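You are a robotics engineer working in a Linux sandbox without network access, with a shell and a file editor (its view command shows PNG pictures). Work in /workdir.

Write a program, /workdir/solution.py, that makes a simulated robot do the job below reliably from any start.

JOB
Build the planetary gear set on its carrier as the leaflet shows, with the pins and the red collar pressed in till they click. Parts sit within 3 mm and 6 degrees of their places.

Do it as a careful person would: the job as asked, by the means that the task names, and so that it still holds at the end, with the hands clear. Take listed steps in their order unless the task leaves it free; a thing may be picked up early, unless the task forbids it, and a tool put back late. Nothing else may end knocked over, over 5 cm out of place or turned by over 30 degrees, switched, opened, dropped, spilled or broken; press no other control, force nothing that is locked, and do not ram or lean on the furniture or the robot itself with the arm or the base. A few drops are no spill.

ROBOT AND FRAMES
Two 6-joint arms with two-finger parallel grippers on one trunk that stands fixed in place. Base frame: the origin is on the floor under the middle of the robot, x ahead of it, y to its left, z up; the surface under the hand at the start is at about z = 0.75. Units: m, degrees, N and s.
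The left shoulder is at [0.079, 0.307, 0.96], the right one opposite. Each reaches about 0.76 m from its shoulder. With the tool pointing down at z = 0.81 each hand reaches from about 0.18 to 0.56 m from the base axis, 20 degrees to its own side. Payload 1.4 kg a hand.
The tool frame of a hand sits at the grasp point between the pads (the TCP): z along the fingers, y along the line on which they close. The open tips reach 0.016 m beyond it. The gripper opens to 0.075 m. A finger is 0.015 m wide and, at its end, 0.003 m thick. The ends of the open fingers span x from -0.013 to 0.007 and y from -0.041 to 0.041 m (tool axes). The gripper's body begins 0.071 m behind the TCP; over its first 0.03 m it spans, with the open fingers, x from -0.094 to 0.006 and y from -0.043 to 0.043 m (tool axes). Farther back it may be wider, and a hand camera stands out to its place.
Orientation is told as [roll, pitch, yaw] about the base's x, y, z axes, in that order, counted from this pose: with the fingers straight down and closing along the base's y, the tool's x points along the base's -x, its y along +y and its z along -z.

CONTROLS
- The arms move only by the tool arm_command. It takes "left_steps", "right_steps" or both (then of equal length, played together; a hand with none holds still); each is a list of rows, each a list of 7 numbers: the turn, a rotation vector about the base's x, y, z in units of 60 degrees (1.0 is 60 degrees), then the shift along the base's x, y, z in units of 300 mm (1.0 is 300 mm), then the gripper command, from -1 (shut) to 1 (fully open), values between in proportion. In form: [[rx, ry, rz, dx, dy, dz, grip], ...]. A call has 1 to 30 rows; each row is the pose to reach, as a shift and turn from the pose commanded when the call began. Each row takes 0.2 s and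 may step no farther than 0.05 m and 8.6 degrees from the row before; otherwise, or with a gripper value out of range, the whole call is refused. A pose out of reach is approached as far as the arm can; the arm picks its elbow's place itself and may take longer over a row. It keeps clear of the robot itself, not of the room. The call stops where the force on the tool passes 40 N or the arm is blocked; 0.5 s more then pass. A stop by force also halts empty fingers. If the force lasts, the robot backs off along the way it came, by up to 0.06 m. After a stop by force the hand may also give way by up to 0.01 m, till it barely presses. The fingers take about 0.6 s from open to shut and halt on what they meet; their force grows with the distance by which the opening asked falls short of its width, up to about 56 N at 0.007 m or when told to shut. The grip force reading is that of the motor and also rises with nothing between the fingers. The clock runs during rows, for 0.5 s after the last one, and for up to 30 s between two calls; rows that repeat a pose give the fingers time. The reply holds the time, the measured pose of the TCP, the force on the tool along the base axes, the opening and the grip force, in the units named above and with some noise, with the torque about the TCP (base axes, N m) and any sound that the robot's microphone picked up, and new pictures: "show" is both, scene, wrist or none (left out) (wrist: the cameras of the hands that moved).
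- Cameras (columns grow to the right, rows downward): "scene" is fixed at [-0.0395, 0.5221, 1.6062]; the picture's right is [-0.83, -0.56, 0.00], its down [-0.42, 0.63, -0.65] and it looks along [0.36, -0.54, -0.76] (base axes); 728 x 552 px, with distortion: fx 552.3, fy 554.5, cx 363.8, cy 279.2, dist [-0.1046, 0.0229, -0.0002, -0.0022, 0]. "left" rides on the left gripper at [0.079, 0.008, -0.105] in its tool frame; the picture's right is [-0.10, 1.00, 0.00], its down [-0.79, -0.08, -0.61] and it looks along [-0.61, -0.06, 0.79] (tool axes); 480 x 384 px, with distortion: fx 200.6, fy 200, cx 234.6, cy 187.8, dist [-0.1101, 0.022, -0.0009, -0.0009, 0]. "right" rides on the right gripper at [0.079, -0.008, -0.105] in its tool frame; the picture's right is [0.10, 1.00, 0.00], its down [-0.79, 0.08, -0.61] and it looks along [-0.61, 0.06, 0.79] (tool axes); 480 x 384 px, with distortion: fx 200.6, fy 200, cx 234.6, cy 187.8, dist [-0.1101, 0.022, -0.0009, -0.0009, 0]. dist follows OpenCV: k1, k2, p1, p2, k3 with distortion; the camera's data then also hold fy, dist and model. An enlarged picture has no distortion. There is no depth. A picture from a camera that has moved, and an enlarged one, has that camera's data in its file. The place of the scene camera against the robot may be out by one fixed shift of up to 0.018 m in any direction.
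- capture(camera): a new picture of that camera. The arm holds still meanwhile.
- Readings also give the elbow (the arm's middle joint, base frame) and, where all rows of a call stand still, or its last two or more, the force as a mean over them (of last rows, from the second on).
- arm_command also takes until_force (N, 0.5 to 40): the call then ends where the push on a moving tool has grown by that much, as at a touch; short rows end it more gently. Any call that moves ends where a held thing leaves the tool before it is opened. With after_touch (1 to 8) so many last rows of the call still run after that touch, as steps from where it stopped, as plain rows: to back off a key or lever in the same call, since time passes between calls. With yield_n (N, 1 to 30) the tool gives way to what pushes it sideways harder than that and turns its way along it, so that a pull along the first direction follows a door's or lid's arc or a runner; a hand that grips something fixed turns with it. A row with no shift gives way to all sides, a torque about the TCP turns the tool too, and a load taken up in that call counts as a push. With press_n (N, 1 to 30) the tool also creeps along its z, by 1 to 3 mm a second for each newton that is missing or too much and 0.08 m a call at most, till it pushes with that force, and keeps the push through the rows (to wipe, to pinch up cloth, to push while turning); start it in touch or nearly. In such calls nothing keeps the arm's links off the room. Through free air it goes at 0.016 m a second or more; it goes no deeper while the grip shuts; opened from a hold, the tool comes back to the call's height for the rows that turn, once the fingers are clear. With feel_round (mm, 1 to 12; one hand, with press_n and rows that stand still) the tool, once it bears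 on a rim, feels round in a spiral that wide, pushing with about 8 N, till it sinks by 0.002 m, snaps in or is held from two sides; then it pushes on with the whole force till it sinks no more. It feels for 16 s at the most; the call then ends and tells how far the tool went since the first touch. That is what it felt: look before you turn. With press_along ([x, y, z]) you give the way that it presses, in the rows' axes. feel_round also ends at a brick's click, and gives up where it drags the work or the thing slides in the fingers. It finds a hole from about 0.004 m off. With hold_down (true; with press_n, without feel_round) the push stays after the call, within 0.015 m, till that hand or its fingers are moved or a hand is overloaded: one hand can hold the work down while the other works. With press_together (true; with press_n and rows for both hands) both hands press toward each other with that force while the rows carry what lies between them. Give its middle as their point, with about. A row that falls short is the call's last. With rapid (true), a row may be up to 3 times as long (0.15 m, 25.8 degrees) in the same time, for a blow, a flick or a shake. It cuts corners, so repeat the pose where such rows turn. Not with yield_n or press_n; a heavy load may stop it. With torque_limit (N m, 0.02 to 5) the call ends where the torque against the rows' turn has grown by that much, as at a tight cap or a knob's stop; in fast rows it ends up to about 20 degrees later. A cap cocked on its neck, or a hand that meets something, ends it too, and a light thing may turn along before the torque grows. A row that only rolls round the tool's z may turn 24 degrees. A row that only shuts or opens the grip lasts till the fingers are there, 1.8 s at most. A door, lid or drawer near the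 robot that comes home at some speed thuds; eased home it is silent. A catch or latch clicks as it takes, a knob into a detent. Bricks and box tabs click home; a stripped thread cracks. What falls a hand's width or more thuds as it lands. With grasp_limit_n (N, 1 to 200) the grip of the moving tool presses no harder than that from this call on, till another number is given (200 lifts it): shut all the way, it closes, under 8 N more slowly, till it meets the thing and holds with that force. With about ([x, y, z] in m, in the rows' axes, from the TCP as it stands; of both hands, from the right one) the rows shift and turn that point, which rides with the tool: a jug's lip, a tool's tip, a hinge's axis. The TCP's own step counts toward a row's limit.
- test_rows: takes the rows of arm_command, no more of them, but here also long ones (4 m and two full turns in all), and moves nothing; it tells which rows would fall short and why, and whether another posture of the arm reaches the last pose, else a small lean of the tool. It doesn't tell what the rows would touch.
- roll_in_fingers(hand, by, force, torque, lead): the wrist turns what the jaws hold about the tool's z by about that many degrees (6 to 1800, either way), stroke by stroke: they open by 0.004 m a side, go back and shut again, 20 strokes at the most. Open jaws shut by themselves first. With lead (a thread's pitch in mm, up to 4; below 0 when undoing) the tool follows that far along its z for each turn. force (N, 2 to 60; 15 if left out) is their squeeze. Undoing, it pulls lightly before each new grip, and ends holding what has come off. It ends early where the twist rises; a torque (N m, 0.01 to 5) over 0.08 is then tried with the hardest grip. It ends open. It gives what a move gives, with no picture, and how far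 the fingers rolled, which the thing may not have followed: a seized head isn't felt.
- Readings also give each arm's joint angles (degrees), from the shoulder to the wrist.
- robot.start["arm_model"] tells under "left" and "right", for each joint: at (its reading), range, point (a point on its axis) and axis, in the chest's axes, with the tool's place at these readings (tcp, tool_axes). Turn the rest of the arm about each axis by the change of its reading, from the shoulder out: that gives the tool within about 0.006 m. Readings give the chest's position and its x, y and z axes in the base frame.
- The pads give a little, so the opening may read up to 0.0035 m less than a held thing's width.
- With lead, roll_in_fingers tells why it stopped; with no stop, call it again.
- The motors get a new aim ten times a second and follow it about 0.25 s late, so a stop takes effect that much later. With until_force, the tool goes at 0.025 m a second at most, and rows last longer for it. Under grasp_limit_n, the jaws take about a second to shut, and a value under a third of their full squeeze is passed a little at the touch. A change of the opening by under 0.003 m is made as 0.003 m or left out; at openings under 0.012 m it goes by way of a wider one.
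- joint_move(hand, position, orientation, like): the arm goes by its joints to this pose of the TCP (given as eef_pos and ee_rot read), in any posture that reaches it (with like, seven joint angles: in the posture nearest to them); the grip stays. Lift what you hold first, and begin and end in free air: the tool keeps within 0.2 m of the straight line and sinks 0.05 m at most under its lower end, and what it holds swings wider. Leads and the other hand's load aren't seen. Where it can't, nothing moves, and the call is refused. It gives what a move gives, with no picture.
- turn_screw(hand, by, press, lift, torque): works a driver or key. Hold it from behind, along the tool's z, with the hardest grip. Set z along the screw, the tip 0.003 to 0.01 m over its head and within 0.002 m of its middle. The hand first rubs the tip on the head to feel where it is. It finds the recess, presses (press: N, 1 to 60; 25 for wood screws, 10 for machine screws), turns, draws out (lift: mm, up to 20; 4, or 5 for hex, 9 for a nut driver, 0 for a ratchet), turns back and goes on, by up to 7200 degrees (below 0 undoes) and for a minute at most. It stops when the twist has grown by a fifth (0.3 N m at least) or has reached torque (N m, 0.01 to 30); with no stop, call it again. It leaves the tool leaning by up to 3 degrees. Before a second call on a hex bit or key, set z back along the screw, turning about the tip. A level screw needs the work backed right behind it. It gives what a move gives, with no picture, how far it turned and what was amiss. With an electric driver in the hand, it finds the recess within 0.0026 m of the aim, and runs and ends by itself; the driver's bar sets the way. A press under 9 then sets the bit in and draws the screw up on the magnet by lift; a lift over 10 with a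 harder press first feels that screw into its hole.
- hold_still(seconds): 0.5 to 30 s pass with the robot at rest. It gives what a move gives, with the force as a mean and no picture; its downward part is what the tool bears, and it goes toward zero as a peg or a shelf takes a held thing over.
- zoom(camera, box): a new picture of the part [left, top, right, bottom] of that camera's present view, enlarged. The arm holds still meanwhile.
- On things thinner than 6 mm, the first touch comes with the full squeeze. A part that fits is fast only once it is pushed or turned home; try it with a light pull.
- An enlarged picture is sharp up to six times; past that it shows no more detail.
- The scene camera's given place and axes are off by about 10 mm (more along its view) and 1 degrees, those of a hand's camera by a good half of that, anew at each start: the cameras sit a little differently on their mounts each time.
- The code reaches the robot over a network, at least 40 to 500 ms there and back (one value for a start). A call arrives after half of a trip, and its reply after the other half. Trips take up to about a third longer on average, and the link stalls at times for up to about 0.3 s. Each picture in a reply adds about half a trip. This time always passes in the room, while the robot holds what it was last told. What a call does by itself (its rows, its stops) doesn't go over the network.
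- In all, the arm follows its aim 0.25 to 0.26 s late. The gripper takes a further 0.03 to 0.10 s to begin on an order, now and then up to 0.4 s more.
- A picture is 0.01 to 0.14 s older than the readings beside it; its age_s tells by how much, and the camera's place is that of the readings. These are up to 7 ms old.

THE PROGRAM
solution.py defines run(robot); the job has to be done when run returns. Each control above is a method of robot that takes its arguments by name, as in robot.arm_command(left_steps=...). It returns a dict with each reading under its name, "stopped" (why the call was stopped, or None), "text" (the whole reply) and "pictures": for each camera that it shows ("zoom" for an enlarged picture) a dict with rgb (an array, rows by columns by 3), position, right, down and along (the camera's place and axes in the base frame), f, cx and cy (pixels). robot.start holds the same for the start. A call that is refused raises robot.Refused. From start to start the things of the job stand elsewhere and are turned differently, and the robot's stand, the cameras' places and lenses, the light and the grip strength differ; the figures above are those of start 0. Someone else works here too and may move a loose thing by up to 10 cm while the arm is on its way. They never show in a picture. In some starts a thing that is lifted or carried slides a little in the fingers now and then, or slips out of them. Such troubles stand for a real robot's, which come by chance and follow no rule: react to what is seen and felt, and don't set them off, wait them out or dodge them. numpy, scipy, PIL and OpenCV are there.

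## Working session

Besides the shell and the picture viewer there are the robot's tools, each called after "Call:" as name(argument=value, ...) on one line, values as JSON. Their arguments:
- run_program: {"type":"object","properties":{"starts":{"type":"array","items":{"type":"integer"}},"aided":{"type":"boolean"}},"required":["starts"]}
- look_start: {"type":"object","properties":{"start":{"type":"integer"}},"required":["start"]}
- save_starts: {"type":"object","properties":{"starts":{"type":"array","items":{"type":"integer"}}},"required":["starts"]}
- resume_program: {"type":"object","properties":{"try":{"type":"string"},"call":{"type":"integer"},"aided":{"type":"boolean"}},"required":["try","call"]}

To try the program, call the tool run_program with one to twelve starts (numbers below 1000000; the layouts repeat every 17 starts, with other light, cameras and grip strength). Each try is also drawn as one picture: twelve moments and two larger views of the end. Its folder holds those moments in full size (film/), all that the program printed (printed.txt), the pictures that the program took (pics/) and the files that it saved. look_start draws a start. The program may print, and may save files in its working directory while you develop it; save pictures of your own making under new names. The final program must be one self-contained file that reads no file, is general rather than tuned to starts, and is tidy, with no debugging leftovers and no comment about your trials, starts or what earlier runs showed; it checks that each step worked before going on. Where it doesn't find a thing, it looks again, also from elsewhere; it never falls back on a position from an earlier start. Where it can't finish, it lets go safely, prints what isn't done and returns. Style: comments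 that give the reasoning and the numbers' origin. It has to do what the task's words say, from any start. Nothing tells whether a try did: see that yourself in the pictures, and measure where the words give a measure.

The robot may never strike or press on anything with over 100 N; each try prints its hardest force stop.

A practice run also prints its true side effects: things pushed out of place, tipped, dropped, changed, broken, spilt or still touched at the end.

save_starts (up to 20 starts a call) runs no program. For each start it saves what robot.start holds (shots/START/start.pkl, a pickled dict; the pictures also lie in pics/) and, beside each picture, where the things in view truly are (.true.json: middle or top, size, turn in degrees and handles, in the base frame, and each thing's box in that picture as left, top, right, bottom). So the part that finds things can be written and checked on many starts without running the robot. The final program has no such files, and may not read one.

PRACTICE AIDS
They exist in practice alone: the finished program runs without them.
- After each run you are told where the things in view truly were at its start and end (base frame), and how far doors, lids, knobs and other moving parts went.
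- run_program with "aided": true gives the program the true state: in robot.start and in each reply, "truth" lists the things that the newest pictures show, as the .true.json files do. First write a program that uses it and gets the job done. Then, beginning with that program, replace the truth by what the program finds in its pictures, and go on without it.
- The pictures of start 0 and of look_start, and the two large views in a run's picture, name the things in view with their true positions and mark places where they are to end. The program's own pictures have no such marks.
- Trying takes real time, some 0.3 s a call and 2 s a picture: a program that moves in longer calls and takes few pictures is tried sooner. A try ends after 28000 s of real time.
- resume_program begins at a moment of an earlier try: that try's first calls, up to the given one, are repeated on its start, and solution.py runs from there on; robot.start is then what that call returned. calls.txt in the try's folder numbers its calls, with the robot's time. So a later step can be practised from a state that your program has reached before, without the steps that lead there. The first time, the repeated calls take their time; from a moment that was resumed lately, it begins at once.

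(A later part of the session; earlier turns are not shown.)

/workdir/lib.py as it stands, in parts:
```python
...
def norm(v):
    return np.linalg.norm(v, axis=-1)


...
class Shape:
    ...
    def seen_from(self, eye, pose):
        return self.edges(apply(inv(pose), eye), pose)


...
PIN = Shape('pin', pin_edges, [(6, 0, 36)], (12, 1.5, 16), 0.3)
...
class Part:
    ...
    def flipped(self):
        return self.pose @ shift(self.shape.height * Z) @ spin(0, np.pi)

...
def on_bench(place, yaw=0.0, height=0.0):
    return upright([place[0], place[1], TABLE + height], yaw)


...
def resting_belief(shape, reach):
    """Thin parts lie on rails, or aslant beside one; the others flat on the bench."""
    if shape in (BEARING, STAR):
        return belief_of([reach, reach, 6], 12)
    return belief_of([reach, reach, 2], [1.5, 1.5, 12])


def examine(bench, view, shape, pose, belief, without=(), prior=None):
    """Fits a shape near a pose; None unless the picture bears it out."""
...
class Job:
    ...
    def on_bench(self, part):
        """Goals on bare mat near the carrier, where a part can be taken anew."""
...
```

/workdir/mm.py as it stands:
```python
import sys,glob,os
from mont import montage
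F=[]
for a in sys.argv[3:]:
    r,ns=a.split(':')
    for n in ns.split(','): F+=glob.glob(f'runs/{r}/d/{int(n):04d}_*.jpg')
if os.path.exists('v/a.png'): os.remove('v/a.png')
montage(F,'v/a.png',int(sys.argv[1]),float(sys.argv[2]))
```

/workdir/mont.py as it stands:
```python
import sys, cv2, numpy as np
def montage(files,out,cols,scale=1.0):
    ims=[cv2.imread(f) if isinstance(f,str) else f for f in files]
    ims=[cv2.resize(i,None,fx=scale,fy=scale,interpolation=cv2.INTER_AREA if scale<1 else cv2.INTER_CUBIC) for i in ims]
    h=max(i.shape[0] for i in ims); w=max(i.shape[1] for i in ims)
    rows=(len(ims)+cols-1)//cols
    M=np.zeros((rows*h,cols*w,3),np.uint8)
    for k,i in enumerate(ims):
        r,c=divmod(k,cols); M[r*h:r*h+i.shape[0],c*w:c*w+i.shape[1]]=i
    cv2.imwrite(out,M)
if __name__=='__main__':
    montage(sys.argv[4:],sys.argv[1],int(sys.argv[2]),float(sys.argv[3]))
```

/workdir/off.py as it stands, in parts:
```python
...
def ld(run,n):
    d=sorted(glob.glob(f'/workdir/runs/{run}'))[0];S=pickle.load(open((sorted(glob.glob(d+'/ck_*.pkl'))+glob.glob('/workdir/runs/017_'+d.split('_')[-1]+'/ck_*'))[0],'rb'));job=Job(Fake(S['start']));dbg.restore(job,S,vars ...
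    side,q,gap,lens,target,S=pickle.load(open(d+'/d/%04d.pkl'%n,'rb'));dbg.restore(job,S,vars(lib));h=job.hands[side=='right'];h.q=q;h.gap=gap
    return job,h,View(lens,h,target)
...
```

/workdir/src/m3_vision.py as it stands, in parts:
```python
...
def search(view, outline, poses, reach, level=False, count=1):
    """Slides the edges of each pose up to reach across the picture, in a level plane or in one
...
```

View /workdir/v/a.png

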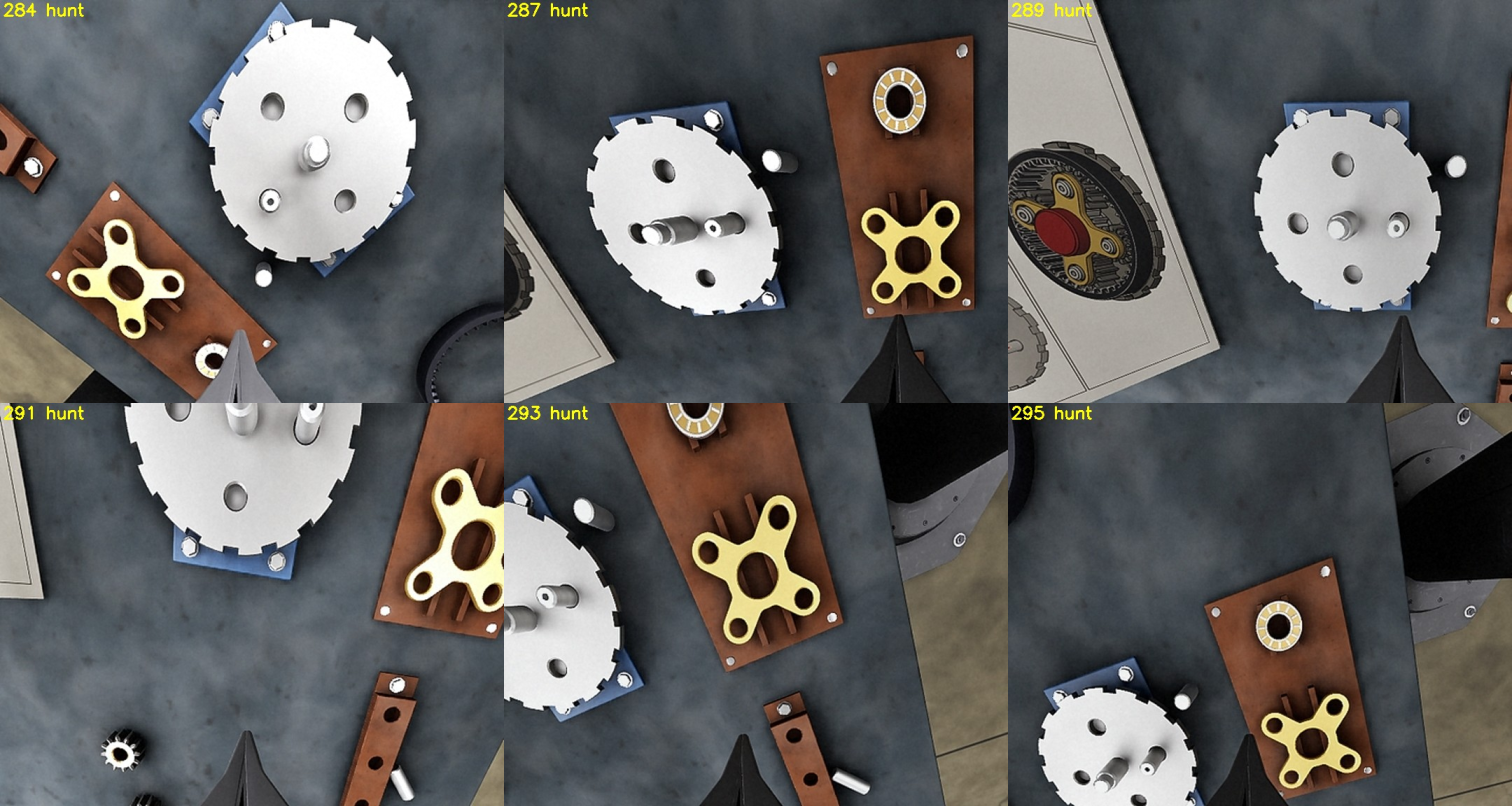

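```bash
cd /workdir && cat src/m3_vision.py | sed -n 95,262p; cat > o47.py <<'E'
from off import *
for n in (284,287,289,293,295):
    job,h,v=ld('040_start100',n);b=job.bench
    for name,poses in (('up',[on_bench(v.target)]),('down',[Part(PIN,on_bench(v.target)).flipped()])):
        f=search(v,lambda p:PIN.seen_from(v.eye,p),poses,170,level=True,count=5)
        for s,p in f:
            m=Part(PIN,p).middle
            if norm(m[:2]-[448,38])<25:
                fit=examine(b,v,PIN,p,resting_belief(PIN,5),b.parts)
                print(n,name,round(s,2),m,fit and (round(fit.share,2),round(fit.support,2)),[round(x[0],2) for x in f])
E
python3 o47.py
```

```text
    """The dark mouth of a bore: the foot of its chamfer where that shows, else the rim."""
    foot = arc(radius, top - chamfer, count, -LIGHT, centre)
    shows = ((Z - foot[:, 6:9]) * (eye - foot[:, :3])).sum(1) > 0
    return np.where(shows[:, None], foot, arc(radius + chamfer, top, count, -LIGHT, centre))


def silhouette(profile, count, eye, colour):
    """Outline of a turned, convex body; profile lists its (radius, z) corners from the bottom up.
    A corner is on the outline where one face beside it is turned to the eye and the other not."""
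    faces = unit(np.diff([(0, profile[0][1]), *profile, (0, profile[-1][1])], axis=0))
    parts = []
    for k, (radius, z) in enumerate(profile):
        rim = arc(radius, z, count, colour)
        below, above = (rim[:, 6:9] * dz - Z * dr for dr, dz in faces[k:k + 2])
        ray = eye - rim[:, :3]
        rim[:, 6:9] = unit(below + above)
        parts.append(rim[(below * ray).sum(1) * (above * ray).sum(1) < 0])
        if k and profile[k - 1][0] == radius:
            low = profile[k - 1][1]
            parts.append(flanks(radius, low, z, int((z - low) / 2), eye, colour))
    return np.vstack(parts)


def behind_cylinder(points, eye, radius, low, high):
    """Which points a cylinder round the z axis hides from the eye."""
    ray = eye - points
    ends = np.sort((np.array([low, high]) - points[..., 2:]) / (ray[..., 2:] + 1e-9)).clip(0, 1)
    nearest = -(points * ray)[..., :2].sum(-1) / (norm(ray[..., :2]) ** 2 + 1e-9)
    nearest = nearest.clip(ends[..., 0], ends[..., 1])[..., None]
    return (ends[..., 1] > ends[..., 0]) & (norm((points + nearest * ray)[..., :2]) < radius)


def trace(view, edges, pose, reach):
    """Looks across each edge for the nearest clear step in the picture.
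    Gives the pixels found, the edges' normals there and the steps' strength from 0 to 1."""
    pixel = view.pixels(apply(pose, edges[:, :3]))
    along = unit(view.pixels(apply(pose, edges[:, :3] + 0.1 * edges[:, 3:6])) - pixel)
    outward = view.pixels(apply(pose, edges[:, :3] + 0.1 * edges[:, 6:9])) - pixel
    normal = along[:, ::-1] * [1, -1]
    normal *= np.where((normal * outward).sum(1) < 0, -1, 1)[:, None]
    offsets = np.arange(-reach - 1, reach + 1.01, 0.5)
    across = pixel[:, None] + offsets[:, None] * normal[:, None]
    profile = sum(view.sample(across + k * along[:, None]) for k in (-1, 0, 1)) / 3
    steps, offsets = profile[:, :-2] - profile[:, 2:], offsets[1:-1]
    step = np.where(edges[:, 9:].any(1)[:, None], (steps * edges[:, None, 9:]).sum(2),
                    norm(steps) / np.sqrt(3))
    peak = (step[:, 1:-1] >= step[:, :-2]) & (step[:, 1:-1] > step[:, 2:])
    merit = peak * np.sqrt(step[:, 1:-1].clip(0)) * np.exp(-(offsets[1:-1] / reach) ** 2 / 1.3)
    best, row = merit.argmax(1) + 1, np.arange(len(edges))
    a, b, c = step[row, best - 1], step[row, best], step[row, best + 1]
    offset = offsets[best] + 0.25 * (a - c) / np.minimum(a - 2 * b + c, -1e-6)
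    # Steps under 2 grey levels a pixel are grain; from 10 on they count in full.
    strength = np.where(merit.max(1) > 0, ((b - 2) / 8).clip(0, 1), 0)
    return pixel + offset[:, None] * normal, normal, strength


class Fit:
    """A pose found in a picture. support is the share of the visible edges that agree with it."""

    def __init__(self, view, pose, edges, agree):
        self.view, self.pose, self.edges, self.agree = view, pose, edges, agree
        self.seen = view.to_camera @ pose   # which a later calibration leaves unchanged
        self.support = agree.sum() / max(len(agree), 12)


def belief_of(shifts, turns, frame=np.eye(4)):
    """Weights of a pose that may be off by these mm and degrees along and about a frame's axes."""
    doubt = np.r_[np.ones(3) * shifts, np.ones(3) * turns * DEG]
    axes = np.kron(np.eye(2), frame[:3, :3]) / doubt
    return axes @ axes.T


def keeping_distance(belief, ray):
    """The same belief, for a thing whose apparent size is not to be trusted: it only takes the
    likeliest place on the line of sight."""
    normal = np.r_[unit(belief[:3, :3] @ ray), 0, 0, 0]
    return belief + np.outer(normal, normal) / 0.1 ** 2


def refine(view, outline, pose, belief, prior=None, reaches=(6, 4, 3, 2, 2)):
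    """Moves a pose until the edges that outline(pose) gives lie on the picture's, while belief
    draws it to the prior pose. Blur and glare shift all edges of one colour in or out by some
    tenths of a millimetre, so that swell is fitted too."""
    prior, swell = pose if prior is None else prior, np.zeros(3)
    belief = block_diag(belief, np.eye(3) / 0.25 ** 2)
    detail = view.lens['f'] / norm(place_of(pose) - view.eye)          # pixels to a millimetre
    for reach in np.rint(np.array(reaches) * max(1, detail / 3)):
        plain = outline(pose)
        if len(plain) < 6:
            return Fit(view, pose, plain, np.zeros(len(plain)))
        kind = np.eye(3)[np.rint(plain[:, 9:].sum(1)).astype(int)]
        edges = plain.copy()
        for step in range(3):
            edges[:, :3] = plain[:, :3] + (kind @ swell)[:, None] * plain[:, 6:9]
            if step == 0:
                found, normal, strength = trace(view, edges, pose, reach)
            points = apply(pose, edges[:, :3])
            pixel = view.pixels(points)
            miss = ((found - pixel) * normal).sum(1)
            slope = np.stack([((view.pixels(points + 0.01 * e) - pixel) * normal).sum(1) / 0.01
                              for e in (X, Y, Z)], 1)
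            outward = (slope @ pose[:3, :3] * edges[:, 6:9]).sum(1)
            slope = np.c_[slope, np.cross(points - place_of(pose), slope), kind * outward[:, None]]
            # Neighbouring points err alike, so each counts as good to one pixel only.
            weighted = slope.T * strength / (1 + (miss / (0.3 * reach)) ** 2)
            pull = weighted @ miss + belief @ np.r_[change(pose, prior), -swell]
            update = np.linalg.solve(weighted @ slope + belief, pull)
            pose, swell = moved(pose, update[:6]), swell + update[6:]
        agree = strength * (abs(miss) < max(1, 0.35 * detail))
    return Fit(view, pose, edges, agree)


def search(view, outline, poses, reach, level=False, count=1):
    """Slides the edges of each pose up to reach across the picture, in a level plane or in one
    that faces the camera. Gives the best places as (score from 0 to 1, pose)."""
    tables = [outline(pose) for pose in poses]
    if min(map(len, tables)) < 6:
        return []
    middle = apply(poses[0], tables[0][:, :3]).mean(0)
    normal = Z if level else unit(view.eye - middle)
    first = X if level else unit(np.cross(view.pose[:3, 1], normal))
    axes = np.array([first, np.cross(normal, first)])
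    cell = max(0.4, reach / 190)

    def flatten(points):
        ray = points - view.eye
        onto = view.eye + ray * ((middle - view.eye) @ normal / (ray @ normal))[:, None]
        return (onto - middle) @ axes.T / cell

    half = int(max(abs(flatten(apply(T, E[:, :3]))).max() for T, E in zip(poses, tables))) + 2
    span = int(reach / cell)
    ticks = np.arange(-span - half, span + half + 1) * cell
    pixels = view.pixels(middle + np.stack(np.meshgrid(ticks, ticks), -1) @ axes)
    patch = cv2.GaussianBlur(view.sample(pixels), (0, 0), 1.3)
    seen = view.inside(pixels)[..., None]
    fields, scores = {}, []
    for pose, edges in zip(poses, tables):
        spot = flatten(apply(pose, edges[:, :3]))
        across = unit(flatten(apply(pose, edges[:, :3] + 0.1 * edges[:, 3:6])) - spot)[:, ::-1]
        across *= [1, -1]
        outward = flatten(apply(pose, edges[:, :3] + 0.1 * edges[:, 6:9])) - spot
        across *= -np.sign((across * outward).sum(1))[:, None]
        score = 0
        for colour in np.unique(edges[:, 9:], axis=0):
            signed, rows = colour.any(), (edges[:, 9:] == colour).all(1)
            if tuple(colour) not in fields:
                grey = patch @ (colour if signed else LIGHT).astype(np.float32)
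                slope = np.dstack([cv2.Sobel(grey, -1, 1, 0), cv2.Sobel(grey, -1, 0, 1)])
                slope *= seen / (norm(slope)[..., None] + 16)   # strong and faint edges count alike
                fields[tuple(colour)] = slope if signed else doubled(slope)
            kernel = np.zeros((2 * half + 1, 2 * half + 1, 2), np.float32)
            column, row = (spot[rows].round().astype(int) + half).T
            np.add.at(kernel, (row, column), across[rows] if signed else doubled(across[rows]))
            score = score + cv2.matchTemplate(fields[tuple(colour)], kernel, cv2.TM_CCORR)
        scores.append(score / len(edges))
    best, which, found = np.max(scores, 0), np.argmax(scores, 0), []
    for _ in range(count):
        row, column = np.unravel_index(best.argmax(), best.shape)
        offset = (np.array([column, row]) - span) * cell @ axes
        found.append((best[row, column], shift(offset) @ poses[which[row, column]]))
        cv2.circle(best, (int(column), int(row)), int(min(reach / 4, 12) / cell), -1.0, -1)
    return found


def doubled(v):
    """Vectors at twice their angle, which makes opposite slopes the same."""
    x, y = v[..., 0], v[..., 1]
    return np.stack([x * x - y * y, 2 * x * y], -1) / (norm(v)[..., None] + 1e-6)
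284 up 0.65 [448.89  36.15 768.  ] (np.float64(0.62), np.float64(0.62)) [np.float32(0.73), np.float32(0.65), np.float32(0.59), np.float32(0.46), np.float32(0.42)]
284 down 0.93 [448.89  36.15 768.  ] (np.float64(0.98), np.float64(0.98)) [np.float32(0.93), np.float32(0.86), np.float32(0.79), np.float32(0.69), np.float32(0.65)]
287 up 0.47 [449.79  37.04 768.  ] (np.float64(0.61), np.float64(0.61)) [np.float32(0.68), np.float32(0.5), np.float32(0.48), np.float32(0.47), np.float32(0.46)]
287 down 0.68 [448.89  37.04 768.  ] (np.float64(0.89), np.float64(0.89)) [np.float32(0.68), np.float32(0.67), np.float32(0.65), np.float32(0.61), np.float32(0.59)]
289 up 0.41 [446.15  36.15 768.  ] (np.float64(0.68), np.float64(0.68)) [np.float32(0.61), np.float32(0.41), np.float32(0.41), np.float32(0.34), np.float32(0.34)]
289 down 0.59 [445.26  36.15 768.  ] (np.float64(0.94), np.float64(0.94)) [np.float32(0.6), np.float32(0.59), np.float32(0.58), np.float32(0.47), np.float32(0.45)]
293 up 0.63 [451.16  35.49 768.  ] (np.float64(0.68), np.float64(0.68)) [np.float32(0.63), np.float32(0.57), np.float32(0.52), np.float32(0.47), np.float32(0.4)]
293 down 0.93 [452.06  35.49 768.  ] (np.float64(0.98), np.float64(0.98)) [np.float32(0.93), np.float32(0.86), np.float32(0.77), np.float32(0.66), np.float32(0.62)]
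295 up 0.63 [451.16  37.7  768.  ] (np.float64(0.64), np.float64(0.64)) [np.float32(0.63), np.float32(0.53), np.float32(0.42), np.float32(0.38), np.float32(0.38)]
295 down 0.93 [451.16  37.7  768.  ] (np.float64(0.9), np.float64(0.9)) [np.float32(0.93), np.float32(0.86), np.float32(0.6), np.float32(0.58), np.float32(0.55)]
```

```bash
cd /workdir && cat src/m8_handling.py
```

```text
# ------------------------------------------------------------------ handling

PADS = 10 * Z                               # where a pad bears: 6 mm from its end and its edges
HOVER = 36.0                                # from this far above, the camera sees a part in full


class Grasp(namedtuple('Grasp', 'in_hand width skew')):
    """A part's pose in the shut fingers, the width between them, and the angle by which they turn
    it as they shut."""

    def pose(self, part):
        return upright(part.middle, self.skew) @ shift(-part.middle) @ part.pose @ inv(self.in_hand)

    @property
    def opening(self):
        return np.rint(self.width + 16 + 20 * abs(self.skew))


def grasps(part):
    """All ways to take a part, as one Grasp of arrays; how much less sure each is than the best;
    and a number that they share if they differ only by the part's symmetry."""
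    shape = part.shape
    width, short, depth = shape.hold
    if not part.lies:
        # A pad rests on two teeth of a gear, or between two arms of the star plate.
        count = shape.teeth[0] if shape.teeth else 4 if shape is STAR else 24
        sides = [-52, 52] if shape is RING else [0]     # the ring is taken by its wall
        yaw, lean, side = grid((np.arange(count) + 0.5) * 2 * np.pi / count,
                               np.r_[-35:0:10, 0:66:5] * DEG, sides)
        tips = side[:, None] * Y + depth * Z - short * X
        frame = np.eye(4) if part.pose[2, 2] > 0 else inv(part.pose) @ part.flipped()
        width, skew, risk, group = np.full_like(yaw, width), 0 * yaw, 0 * yaw, lean + side
    else:
        # Leaning far, across its near end, so that the far end can be stood on; else across its
        # middle. Where there is no room for that: across any end, askew, or from end to end.
        yaw, lean, skew, along = grid(np.arange(4) * np.pi / 2, np.r_[-35:0:9, 1:65:3] * DEG,
                                      np.array([0, -20, 20, -40, 40]) * DEG, [-1, 0, 1])
        across = abs(np.cos(yaw)) > 0.5
        keep = np.where(across, skew * along == 0, (skew == 0) & (along == 0))
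        yaw, lean, skew, along, across = (v[keep] for v in (yaw, lean, skew, along, across))
        tips = along[:, None] * (shape.height / 2 - 5) * X - (shape.radius + 1) * Z
        frame = inv(part.pose) @ upright(part.middle, np.arctan2(*part.pose[1::-1, 2]))
        width, group = np.where(across, width, shape.height), lean + 9 * yaw + 99 * along
        risk = 12 * abs(skew) + 4 * across * abs(along + (lean > 30 * DEG))
    pads = tips + 6 * (abs(np.sin(lean)) + np.cos(lean))[:, None] * Z
    tools = frame @ spin(2, yaw) @ shift(pads) @ spin(1, np.pi - lean) @ shift(-PADS)
    # Beyond 55 degrees the camera comes down to the bench; that is only for the farthest parts.
    return Grasp(inv(tools), width, skew), risk + 4 * (lean / DEG - 55).clip(0), group


def attitudes(shape, in_hand):
    """The poses, over the origin, in which a part so held can be put on the bench. A pin may lie
    or stand; any other part is put as nearly upright as the hand can lean. The last one, at the
    hand's easiest lean, is for when no other is within reach."""
    x, y, z = in_hand[:3, 2]
    leans = wrap(np.arctan2(-x, -z) + np.arange(4) * np.pi / 2)
    leans = leans[abs(leans) < 65 * DEG] if shape is PIN else leans[:1].clip(-55 * DEG, 55 * DEG)
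    for lean in [*leans[:len(leans) * (abs(y) < 0.7)], 20 * DEG]:
        pose = tool_pose(np.zeros(3), 0.0, lean) @ in_hand
        if abs(pose[2, 2]) > 0.94:
            pose = twist(np.r_[0, 0, 0, np.cross(pose[:3, 2], np.sign(pose[2, 2]) * Z)]) @ pose
        part = Part(shape, pose)
        yield shift(-np.r_[part.middle[:2], np.vstack(part.rims())[:, 2].min()]) @ pose


class Handler(Worker):
    """A hand that takes parts and puts them down."""

    def strain(self, poses, opening, crowding, extra=0.0):
        """How awkward it is to work at each tool pose; infinite where it is out of reach."""
        leeway = np.minimum(self.leeway(poses), self.leeway(shift(HOVER * Z) @ poses))
        # At a lean of 20 degrees the camera looks on well and a push hardly bends the wrist.
        lean, cant = np.arcsin(-poses[:, 2, 0]), np.arcsin(poses[:, 2, 1])
        cost = ((lean - 20 * DEG) / (25 * DEG)) ** 2 + (cant / (10 * DEG)) ** 2 + extra
        cost += (self.joints(poses)[:, 5] / 2) ** 2 + 10 * DEG / np.maximum(leeway, 1e-3)
        cost += 20 * behind_plate(place_of(poses) - 15 * X,
                                  place_of(poses @ self.mount()) + HOVER * Z)
        cost[leeway < 2.5 * DEG] = np.inf
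        order = np.argsort(cost)
        cost[order[300:]] = np.inf
        best = order[np.isfinite(cost[order])]
        if len(best):
            hull = hand_hull(opening, self.mount())
            points = apply(poses[best], hull)
            cost[best] += 2 * (8 - off_plate(points).min(1)).clip(0)
            points[:, hull[:, 2] < -30, 2] -= 6     # only the fingers may touch the bench
            cost[best] += crowding(points)
        return cost

    def best_goal(self, in_hand, width, goals_for, crowding):
        """goals_for(hand, in_hand) gives the poses open to a part so held, and what they cost."""
        goals, extra = goals_for(self, in_hand)
        cost = self.strain(goals @ inv(in_hand), width + 8, crowding, extra)
        return cost.min(), goals[cost.argmin()]

    def plan(self, part, goals_for, crowding):
        """The cost of the easiest grasp that also gets the part to a goal, and that grasp."""
        ways, cost, group = grasps(part)
        tools = ways.pose(part)
        cost += 8 * (tools[:, :3, 1] @ self.bench.rails(part)) ** 2
        for failed in self.bench.failures:
            cost += 6 * np.exp(-norm(norm(tools[:, :3, :3] - failed[:3, :3])) / 0.6
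                               - norm((place_of(tools) - place_of(failed))[:, :2]) / 30)
        for barred in part.barred:
            cost[norm(norm(tools[:, :3, :3] - barred[:3, :3])) < 0.06] = np.inf
        for opening in np.unique(ways.opening):
            same = ways.opening == opening
            cost[same] = self.strain(tools[same], opening - 2, crowding, cost[same])
        best, done = (np.inf, None), set()
        for k in np.argsort(cost):
            if cost[k] < best[0] and group[k] not in done:
                done.add(group[k])
                grasp = Grasp(*(values[k] for values in ways))
                total = cost[k] + self.best_goal(grasp.in_hand, grasp.width, goals_for, crowding)[0]
                if total < best[0]:
                    best = total, grasp
        return best

    def sink(self, goal, heights):
        """Comes down through these heights above a pose, making up for the miss at each. Only a
        steady descent keeps the joints' friction steady. It stops where something holds it back
        with some 4 N. Gives the height reached."""
        for k, height in enumerate(heights):
            stage = shift(height * Z) @ goal
            self.go(stage)
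            lag = self.tool()[2, 3] - stage[2, 3]
            dbg.log('   sink', height, dbg.d6(stage, self.tool()), self.force, self.gap)  #D
            if self.stopped or (lag > 2 and self.force[2] + self.load > 3) or (k and lag > 8):
                break
            self.correct(stage)
        return height + lag

    def rise(self, height):
        self.go(shift(height * Z) @ self.tool())

    def spot(self, view, part, reach, beliefs):
        """Looks for a loose part within reach of its last pose, and notes where it is now. A later,
        looser belief has to explain the picture clearly better than the first."""
        turns = np.array([0, -12, -6, 6, 12] if part.lies or part.shape is STAR else [0]) * DEG
        poses = upright(part.middle, turns) @ shift(-part.middle) @ part.pose
        fits = [locate(self.bench, view, part, poses, reach, belief) for belief in beliefs]
        merits = [fit.share - 0.08 * k if fit else 0 for k, fit in enumerate(fits)]
        fit = fits[np.argmax(merits)]
        dbg.show('spot', view, fit or dbg.LAST)  #D
        dbg.log('spot', part.shape.name, np.array(merits) * 10, fit and dbg.d6(part.pose, fit.pose), part.middle, dbg.truth(part.middle))  #D
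        if fit:
            part.pose = fit.pose
        return fit

    def study(self, part):
        """Takes a close look at a part: from above, or aslant to see a pin's end. If three looks
        don't tell its ends apart, it counts as it is; it is looked at again once it stands."""
        shape, sides = part.shape, [Z]
        if shape is PIN:
            sides = unit(Z + np.outer([1, -1], part.pose[:3, 2])) if part.lies else ASLANT
        choice, part.doubts = part.doubts, part.doubts + 1
        view = self.inspect(part.middle, shape.size + 18, 150 + shape.size, choice, sides)
        if not view:
            raise Trouble('the %s cannot be seen from near' % shape.name)
        fit = self.spot(view, part, 14, [resting_belief(shape, 8), belief_of(15, 12)])
        # Any straight edge is half a pin, and a lying pin is more than half a standing one.
        weak = fit and shape is PIN and fit.share < (0.5 if part.lies else 0.65)
        if weak and part.doubts < 2:
            return
        if weak or not fit:
            raise Missing('the %s is not where it was' % shape.name, part)
        end = socket_end(view, part.pose) if shape is PIN else 1
        if end < 0:
            part.pose = part.flipped()
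        if end or part.doubts > 2:
            part.studied_by, part.sighted, part.doubts = self.side, unit(view.eye - part.middle), 0

    def home_in(self, part):
        """Looks at a part from between the fingers; False if it should show but doesn't. The part
        is taken to be where this line of sight and that of the close look come together."""
        eye = place_of(self.camera())
        if behind_plate(part.middle - part.shape.size / 2 * X, eye):
            return True
        view = self.look(part.middle, part.shape.size + 14)
        points = apply(part.pose, part.shape.seen_from(eye, part.pose)[:, :3])
        belief = belief_of(1.2, [1, 1, 5])
        belief[:3, :3] -= 0.8 * belief[0, 0] * np.outer(part.sighted, part.sighted)
        return (self.bench.hidden(view, points, [part]).mean() > 0.6
                or bool(self.spot(view, part, 9, [keeping_distance(belief, eye - part.middle)])))

    def measure(self, view, close=False, swings=(0,), needed=0.0):
        """Finds the held part in a picture, and notes how it sits in the fingers. It may have swung
        between the pads by about one of these angles (degrees)."""
        part, pads = self.held, view.tool @ shift(PADS)
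        shape, part.pose = part.shape, view.tool @ self.in_hand
        ray = unit(view.eye - apply(part.pose, shape.height * Z))
        # Seen square to its axis, a gear shows no face, and a pin no swing.
        edge_on = abs(ray @ part.pose[:3, 2]) < 0.1
        if edge_on and (shape is not PIN or len(swings) > 1):
            return None
        # The smaller a part, the less its apparent size tells about its distance.
        facing = upright(np.zeros(3), yaw_of(view.tool))
        belief = belief_of([min(shape.radius / 20, 2), 1.5, 1.5], [3, 3, 8], facing)
        if shape is PIN:
            belief = belief_of(1.5, [1.5, 0.3 if edge_on else 1.5, 8], facing)
        if shape is PINION or (shape is PIN and not close):
            belief = keeping_distance(belief, ray)
        poses = pads @ spin(1, np.array(swings) * DEG) @ shift(-PADS) @ self.taken
        fits = [locate(self.bench, view, part, [pose], 8, belief) for pose in poses]
        fits = [fit for fit in fits if fit and fit.support > needed]
        fit = max(fits, key=lambda fit: fit.agree.sum(), default=None)
        dbg.log('held', len(swings), fit and fit.support, fit and dbg.d6(view.tool @ self.in_hand, fit.pose), self.gap, dbg.truth(place_of(poses[0])))  #D
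        if fit:
            self.in_hand, part.pose = inv(view.tool) @ fit.pose, fit.pose
        return fit

    def pick(self, part, grasp):
        dbg.log('PICK', self.side, part.shape.name, dbg.tp(grasp.pose(part)), grasp.skew)  #D
        part.studied_by = None
        self.bench.failures.append(grasp.pose(part))    # until it has worked
        self.travel(shift(HOVER * Z) @ grasp.pose(part))
        for heights in ([HOVER, 27, 20, 15, 12], [9, 6, 4, 2, 0]):
            if not self.home_in(part) and heights[0] == HOVER:
                raise Trouble('the %s does not show between the fingers' % part.shape.name)
            goal = grasp.pose(part)
            height = self.sink(goal, heights)
            if height > heights[-1] + 6:
                raise Trouble('the fingers could not get down to the %s' % part.shape.name)
        if height > 1.5:
            self.sink(goal, [0, -1])
        self.grip(0)
        dbg.log('gripped', self.gap, dbg.d6(goal, self.tool()))  #D
        # Too deep, the fingers shut on the rails under a thin part, or wedge between its arms.
        for extra in (1.5, 3) if part.shape in (BEARING, STAR) else ():
            if self.gap > grasp.width + 1:
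                self.grip(grasp.opening)
                self.rise(16)
                self.sink(goal, extra + np.array([12, 9, 6, 4, 2, 0]))
                self.grip(0)
                dbg.log('regripped', self.gap, dbg.d6(goal, self.tool()))  #D
        # The pads give, so the gap reads up to 3.5 mm less than the width; on teeth, which are
        # reckoned with that, a smaller gap means a hold on one tooth only.
        least = -2 if part.shape in (SUN, PINION) else -4.5
        if not least < self.gap - grasp.width < (2 if part.shape is BEARING else 4.5):
            self.grip(grasp.opening)
            raise Trouble('the fingers missed the %s' % part.shape.name)
        gripped = self.tool()
        miss = inv(gripped) @ goal
        miss[1, 3] = 0                                  # the pads have centred the part
        self.held, self.held_gap = part, self.gap
        self.taken = self.in_hand = miss @ grasp.in_hand
        # The arm yields 1 to 3 mm to a newton, so a short lift tries the hold with a light pull.
        for height in (14, HOVER):
            self.go(shift(height * Z) @ gripped)
            dbg.log('lifted', self.gap, self.force, change(gripped, self.tool())[2], self.in_hand[:3, 3])  #D
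            if self.force[2] + self.load < -7 and change(gripped, self.tool())[2] < height / 2:
                self.held, self.in_hand = None, np.eye(4)
                self.go(gripped)
                self.grip(grasp.opening)
                raise Trouble('the fingers took hold of something fixed')

    def carry(self, goals_for, crowding, height):
        """Brings the held part to this height above the easiest of the goals, and gives that goal.
        Where the part is then seen to have swung in the fingers, the goal is chosen anew."""
        part = self.held
        for _ in range(3):
            self.taken = before = self.in_hand
            cost, goal = self.best_goal(before, self.gap, goals_for, crowding)
            dbg.log('CARRY', cost, dbg.tp(goal @ inv(before)))  #D
            if cost == np.inf:
                raise Trouble('the %s cannot be put down as it is held' % part.shape.name)
            self.travel(shift(height * Z) @ goal @ inv(before))
            view = self.look(Part(part.shape, self.tool() @ before).middle, part.shape.size + 16)
            fit = self.measure(view, True) or self.measure(view, True, np.arange(-90, 91, 5), 0.75)
            self.taken = self.in_hand
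            dbg.show('carry', view, fit or dbg.LAST)  #D
            if tilt_of(inv(before) @ self.in_hand) < 7 * DEG:
                return goal
        raise Trouble('the %s does not keep still in the fingers' % part.shape.name)

    def let_go(self, room):
        """Takes the strain off the arm, opens by this much and draws the hand up."""
        part = self.held
        part.pose = self.tool() @ self.in_hand
        self.held, self.in_hand, self.lead = None, np.eye(4), np.zeros(6)
        self.bench.failures.pop()
        self.go(self.tool())
        self.grip(self.gap + room)
        self.rise(HOVER)

    def set_down(self, goals_of):
        """Puts the held part on the bench. If it bears on something too soon, either that spot is
        taken or the part has slid in the fingers; so each further spot is allowed more."""
        part = self.held
        for allowed in (8, 14, 22):
            pose = self.carry(goals_of(part), self.bench.crowding(part), 22 + allowed)
            heights = np.r_[np.arange(18 + allowed, 7, -6), 4, 2:-11:-2]
            height = self.sink(pose @ inv(self.in_hand), heights)
            dbg.log('touched', height)  #D
            if height < allowed:
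                self.let_go(24)
                part.pose, part.moves, part.barred = pose, part.moves + 1, []
                return
            self.bench.clutter[norm(self.bench.spots - on_bench(place_of(pose))[:3, 3]) < 30] = LOW
            self.rise(25)
        raise Trouble('something is in the way of the %s' % part.shape.name)
```

```bash
cd /workdir && grep -nE "TROUBLE|FOUND|DROP|PICK|INSERT|STOPPED|SEATED|miss" runs/040_start96/log.txt | cut -c1-200 | awk '/DROP star/{f=1} f' | head -30; echo; grep -hE "SEATED" runs/03[789]*/log.txt | grep -E "star plate" | cut -c1-120 | head -12
```

```text
1155:1064 DROP star 19.31
1156:1067 TROUBLE the star plate slipped out of the fingers
1159:1069 SEATED 0.81 [] centre gear [460.0 -29.0 797.0] yaw 48.0 tilt 0
1162:1071 SEATED 0.82 [] centre gear [460.0 -29.0 797.0] yaw 48.0 tilt 0
1165:1073 SEATED 0.89 [4.2 -5.1] centre gear [460.0 -29.0 797.0] yaw 48.0 tilt 0
1166:1073 FOUND on carrier star plate [448.8 -28.9 805.5] 0.00 True centre gear [460.0 -29.0 797.0] yaw 48.0 tilt 0
1171:1077 PICK right collar [293.0 -318.9 769.3 -32.8 15.3 -0.0] 0.00
1191:1095 INSERT collar [0.0 0.0 26.0]
1192:1096 DROP collar 1.52
1193:1099 TROUBLE the collar slipped out of the fingers
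1196:1101 SEATED 0.89 [] centre gear [460.0 -29.0 797.0] yaw 48.0 tilt 0
1199:1103 SEATED 0.82 [] lock collar [462.0 -30.0 829.0] yaw 136.0 tilt 11
1202:1105 SEATED 0.73 [] lock collar [462.0 -30.0 829.0] yaw 136.0 tilt 11
1223:1109 FOUND on carrier collar [448.9 -8.6 813.2] 22.26 False star plate [461.0 -8.0 816.0] yaw -89.0 tilt 11
1228:1113 PICK right collar [447.9 -31.5 841.5 53.3 17.3 -3.1] 0.00
1248:1131 INSERT collar [0.0 0.0 26.0]
1269:1146 miss [3.0 2.0 13.5] [-0.0 0.0 0.2] lock collar [463.0 -28.0 828.0] yaw 113.0 tilt 1
1273:1149 INSERT collar [0.0 0.0 26.0]
1293:1163 miss [-0.4 -0.1 13.7] [0.3 0.8 0.1] lock collar [460.0 -30.0 828.0] yaw 113.0 tilt 0
1297:1166 INSERT collar [0.0 0.0 26.0]
1323:1186 miss [5.8 6.2 9.4] [0.2 0.7 0.4] lock collar [466.0 -24.0 822.0] yaw 116.0 tilt 8
1330:1191 INSERT collar [0.0 0.0 26.0]
1359:1214 miss [0.2 0.0 3.1] [6.0 -4.4 -0.4] lock collar [460.0 -30.0 817.0] yaw 117.0 tilt 9
1363:1217 INSERT collar [0.0 0.0 26.0]
1390:1237 miss [-0.3 -0.4 0.0] [0.5 0.4 0.1] lock collar [460.0 -30.0 814.0] yaw 116.0 tilt 0

 890 SEATED 0.81 [7.2 -0.7 7.2 -0.7] star plate [460.0 -30.0 804.0] yaw -90.0 tilt 0
 868 SEATED 0.81 [6.2 -0.9 6.2 -0.8] star plate [510.0 70.0 804.0] yaw -90.0 tilt 0
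1244 SEATED 0.62 [5.1 -0.9 5.1 -0.9] star plate [611.0 20.0 804.0] yaw -90.0 tilt 0
 970 SEATED 0.81 [6.2 -0.6 6.3 -0.6] star plate [560.0 70.0 804.0] yaw -91.0 tilt 0
 985 SEATED 0.82 [6.2 -0.9 6.2 -0.9] star plate [560.0 -80.0 804.0] yaw 0.0 tilt 0
 899 SEATED 0.82 [5.0 -0.8 5.1 -0.8] star plate [561.0 -80.0 804.0] yaw 0.0 tilt 0
 906 SEATED 0.81 [5.8 -1.3 5.8 -1.2] star plate [460.0 -30.0 804.0] yaw -90.0 tilt 0
 886 SEATED 0.81 [5.2 -0.7 5.4 -0.6] star plate [460.0 -80.0 804.0] yaw -89.0 tilt 0
1133 SEATED 0.61 [4.9 -0.9] star plate [611.0 19.0 804.0] yaw -90.0 tilt 0
 888 SEATED 0.81 [6.1 -0.7 6.1 -0.6] star plate [511.0 70.0 804.0] yaw -90.0 tilt 0
 995 SEATED 0.81 [6.4 -0.9 6.4 -0.9] star plate [511.0 20.0 804.0] yaw -90.0 tilt 0
 954 SEATED 0.82 [6.3 -1.2 6.4 -1.1] star plate [510.0 -31.0 804.0] yaw 1.0 tilt 0
```

```bash
cd /workdir && for r in 86 95; do echo == $r; grep -nE "TROUBLE|FOUND|DROP|PICK|INSERT|STOPPED|SEATED|  top 0.[0-9]+ 0" runs/040_start$r/log.txt | cut -c1-180 | awk '/DROP/{f=1} f' | head -34; done
```

```text
== 86
163: 201 DROP pin 24.17
164: 204 TROUBLE the pin slipped out of the fingers
168: 208 SEATED 0.82 [] planet carrier [460.0 -30.0 786.0] yaw -90.0 tilt 0
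171: 210 SEATED 0.89 [] planet carrier [460.0 -30.0 786.0] yaw -90.0 tilt 0
174: 212 SEATED 0.73 [] planet carrier [460.0 -30.0 786.0] yaw -90.0 tilt 0
187: 216    top 0.51 0.69 0.69 False [423.6 -19.3 787.9] 90.00
199: 218    top 0.47 0.53 0.53 False [456.5 -31.2 801.9] 1.62
200: 218    top 0.46 0.83 0.83 False [422.4 -18.1 787.1] 89.01
205: 218 FOUND on carrier pin [422.7 -18.3 787.2] 89.08 False pinion pin [422.0 -19.0 788.0] yaw 69.0 tilt 90
214: 223 PICK left pin [401.7 -10.3 796.1 -20.5 55.0 0.0] 0.00
252: 262 PICK right pin [418.3 73.8 783.7 67.3 25.2 0.0] 0.00
272: 280 INSERT pin [-35.0 0.0 -8.0]
273: 281 DROP pin 12.96
274: 284 TROUBLE the pin slipped out of the fingers
277: 287 SEATED 0.82 [] planet carrier [460.0 -30.0 786.0] yaw -90.0 tilt 0
280: 289 SEATED 0.89 [] planet carrier [460.0 -30.0 786.0] yaw -90.0 tilt 0
283: 291 SEATED 0.73 [] planet carrier [460.0 -30.0 786.0] yaw -90.0 tilt 0
296: 295    top 0.47 0.51 0.51 False [460.7 -28.5 800.5] 2.56
315: 299 FOUND pin [344.8 -48.0 756.6] pinion pin [344.0 -49.0 760.0] yaw -54.0 tilt 90
324: 304 PICK left pin [420.3 231.0 764.9 -6.4 40.0 -0.0] 0.00
360: 340 PICK left pin [420.7 83.4 783.4 -97.7 20.1 -0.1] 0.00
380: 359 INSERT pin [-35.0 0.0 -8.0]
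381: 360 DROP pin 27.20
382: 363 TROUBLE the pin slipped out of the fingers
386: 367 SEATED 0.82 [] planet carrier [460.0 -30.0 786.0] yaw -90.0 tilt 0
389: 369 SEATED 0.89 [] planet carrier [460.0 -30.0 786.0] yaw -90.0 tilt 0
392: 371 SEATED 0.73 [] planet carrier [460.0 -30.0 786.0] yaw -90.0 tilt 0
398: 373    top 0.40 0.51 0.51 False [481.1 31.7 787.2] 90.04
425: 382 FOUND pin [321.9 127.5 755.7] planet pinion [263.0 158.0 760.0] yaw 96.0 tilt 0
433: 387 PICK right pin [492.1 76.9 765.6 160.1 -35.0 0.0] 0.00
474: 430 PICK left pin [537.3 68.0 782.4 -24.7 25.4 -0.2] 0.00
494: 448 INSERT pin [-35.0 0.0 -8.0]
527: 473 PICK left pin [494.7 371.0 764.6 80.7 -35.0 -0.0] 0.35
537: 483 STOPPED  4 (left hand): the force on the tool passed its limit at 40 N (the readings are from after the stop)
== 95
122: 163 DROP pin 20.19
123: 166 TROUBLE the pin slipped out of the fingers
127: 171 SEATED 0.81 [] planet carrier [460.0 -30.0 786.0] yaw -90.0 tilt 0
130: 173 SEATED 0.81 [] planet carrier [460.0 -30.0 786.0] yaw -90.0 tilt 0
133: 175 SEATED 0.72 [] planet carrier [460.0 -30.0 786.0] yaw -90.0 tilt 0
137: 177    top 0.44 0.62 0.62 False [464.3 -29.1 800.4] 3.10
138: 177    top 0.43 0.50 0.50 False [475.9 -59.8 787.7] 89.55
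139: 177    top 0.41 0.55 0.55 False [491.6 -12.0 790.2] 88.86
150: 179    top 0.42 0.62 0.62 False [431.9 -37.2 789.4] 88.98
200: 255 FOUND pin [581.5 523.3 756.8] planet pinion [492.0 308.0 760.0] yaw -169.0 tilt 0
208: 259 PICK left pin [258.9 116.5 763.9 10.7 1.0 0.0] 0.00
248: 295 PICK left pin [420.3 87.2 766.9 -119.6 16.0 0.0] 0.00
287: 332 PICK left pin [403.8 93.1 765.9 -41.3 40.0 0.0] 0.00
324: 370 PICK right pin [436.9 93.3 783.8 63.6 25.4 0.4] 0.00
344: 388 INSERT pin [-35.0 0.0 -8.0]
377: 413 PICK left pin [266.0 199.6 763.2 8.6 1.0 0.0] 0.00
415: 448 PICK left pin [403.3 94.4 766.6 -30.3 40.0 0.0] 0.00
452: 486 PICK right pin [437.2 94.7 783.9 67.0 25.4 0.4] 0.00
472: 504 INSERT pin [35.0 0.0 -8.0]
506: 531 PICK left pin [375.1 188.7 766.4 -13.1 4.0 -0.0] 0.00
544: 566 PICK left pin [404.7 94.7 766.0 -43.4 40.0 -0.0] 0.00
581: 604 PICK right pin [437.5 93.3 783.7 66.6 25.4 0.4] 0.00
601: 622 INSERT pin [-0.0 -35.0 -8.0]
632: 646 TROUBLE the pin is not where it was
668: 720 SEATED 0.81 [] planet carrier [460.0 -30.0 786.0] yaw -90.0 tilt 0
671: 722 SEATED 0.82 [] planet carrier [460.0 -30.0 786.0] yaw -90.0 tilt 0
674: 724 SEATED 0.72 [] planet carrier [460.0 -30.0 786.0] yaw -90.0 tilt 0
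680: 726    top 0.57 0.46 0.63 False [509.4 -24.9 788.8] 89.94
683: 726    top 0.42 0.61 0.61 False [463.8 -29.1 800.6] 2.89
691: 728    top 0.44 0.40 0.52 False [500.9 -19.2 788.3] 89.91
697: 730    top 0.54 0.41 0.69 False [507.3 -22.7 789.0] 89.92
700: 730    top 0.48 0.38 0.57 False [434.5 -19.9 788.3] 90.00
701: 730    top 0.48 0.41 0.56 False [473.4 -57.4 789.0] 89.51
703: 730    top 0.47 0.53 0.62 False [442.1 -34.8 787.9] 89.73
```

```bash
cd /workdir && sed -n 525,545p runs/040_start86/log.txt | cut -c1-160; grep -n "STOPPED" runs/040_start86/log.txt | cut -c1-120; grep -E "TROUBLE|FOUND|PICK" runs/040_start86/log.txt | tail -14| cut -c1-150; python3 mm.py 3 0.7 040_start95:177,179,181 040_start96:1069,1073,1105
```

```text
 471 options []
 471 options [16.0 inf]
 473 PICK left pin [494.7 371.0 764.6 80.7 -35.0 -0.0] 0.35
 474    travel left [0.1 -1.7 0.8 0.4 -0.2 -0.4] [-1.6 -0.9 0.3]
 475 spot pin [9.8] [-0.4 0.9 -0.5 -1.5 0.8 -0.3] [493.8 365.4 755.1] pinion pin [496.0 362.0 756.0] yaw 61.0 tilt 90
 476    sink 36.00 [0.2 -1.1 1.1 0.7 -0.3 -0.2] [1.6 0.0 0.1] 34.70
 477    sink 27 [0.1 -1.0 1.0 0.1 0.2 -0.3] [-2.9 -2.4 0.5] 34.70
 478    sink 20 [2.0 0.6 5.8 0.2 -0.3 -0.4] [-2.5 -1.4 0.4] 34.70
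 479    sink 15 [0.9 0.5 1.9 0.2 -0.3 -0.3] [0.0 -0.1 0.8] 34.70
 480    sink 12 [1.0 0.7 1.2 0.3 -0.4 -0.3] [1.1 0.9 0.4] 34.70
 481 spot pin [8.6] [0.5 0.5 -0.5 -4.0 2.3 -0.4] [493.4 366.2 754.0] pinion pin [496.0 362.0 756.0] yaw 61.0 tilt 90
 482    sink 9 [20.0 7.1 -6.5 3.0 -6.2 1.2] [-5.2 -3.6 5.0] 34.70
 483 STOPPED  4 (left hand): the force on the tool passed its limit at 40 N (the readings are from after the stop)
 483    sink 6 [34.9 10.4 -1.3 3.0 -10.9 1.1] [4.5 2.6 0.7] 34.70
 484 STOPPED  4 (left hand): the force on the tool passed its limit at 40 N (the readings are from after the stop)
 484    sink 0 [35.9 11.6 3.0 3.4 -11.6 0.7] [4.2 2.4 -1.7] 34.70
 485 gripped 0.00 [37.5 12.2 6.2 3.6 -12.1 0.7]
 486 TROUBLE the fingers missed the pin
 487 options []
 487 options [25.1 inf 45.2 46.0 52.0 51.8]
 488    travel left [-1.5 3.5 -0.3 -0.1 0.6 0.6] [0.9 0.3 -0.9]
537: 483 STOPPED  4 (left hand): the force on the tool passed its limit at 40 N (the readings are from after the stop)
539: 484 STOPPED  4 (left hand): the force on the tool passed its limit at 40 N (the readings are from after the stop)
 387 PICK right pin [492.1 76.9 765.6 160.1 -35.0 0.0] 0.00
 430 PICK left pin [537.3 68.0 782.4 -24.7 25.4 -0.2] 0.00
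 473 PICK left pin [494.7 371.0 764.6 80.7 -35.0 -0.0] 0.35
 486 TROUBLE the fingers missed the pin
 489 TROUBLE the pin is not where it was
 492 FOUND pin [518.7 351.1 753.9] pinion pin [521.0 347.0 756.0] yaw 140.0 tilt 90
 496 PICK left pin [516.1 353.1 764.2 -40.3 22.0 -0.0] 0.00
 534 PICK left pin [486.6 91.2 764.4 -39.1 40.0 0.0] 0.00
 571 PICK left pin [412.8 77.9 783.4 9.8 24.8 0.0] 0.00
 614 PICK left pin [361.2 -39.7 771.7 -144.2 40.0 0.0] 0.00
 654 PICK right pin [413.8 75.2 783.7 23.0 25.1 0.1] 0.00
 697 PICK right pin [326.5 109.9 762.9 91.2 37.0 0.0] 0.00
 707 TROUBLE the fingers could not get down to the pin
 715 TROUBLE the pin is not where it was
```

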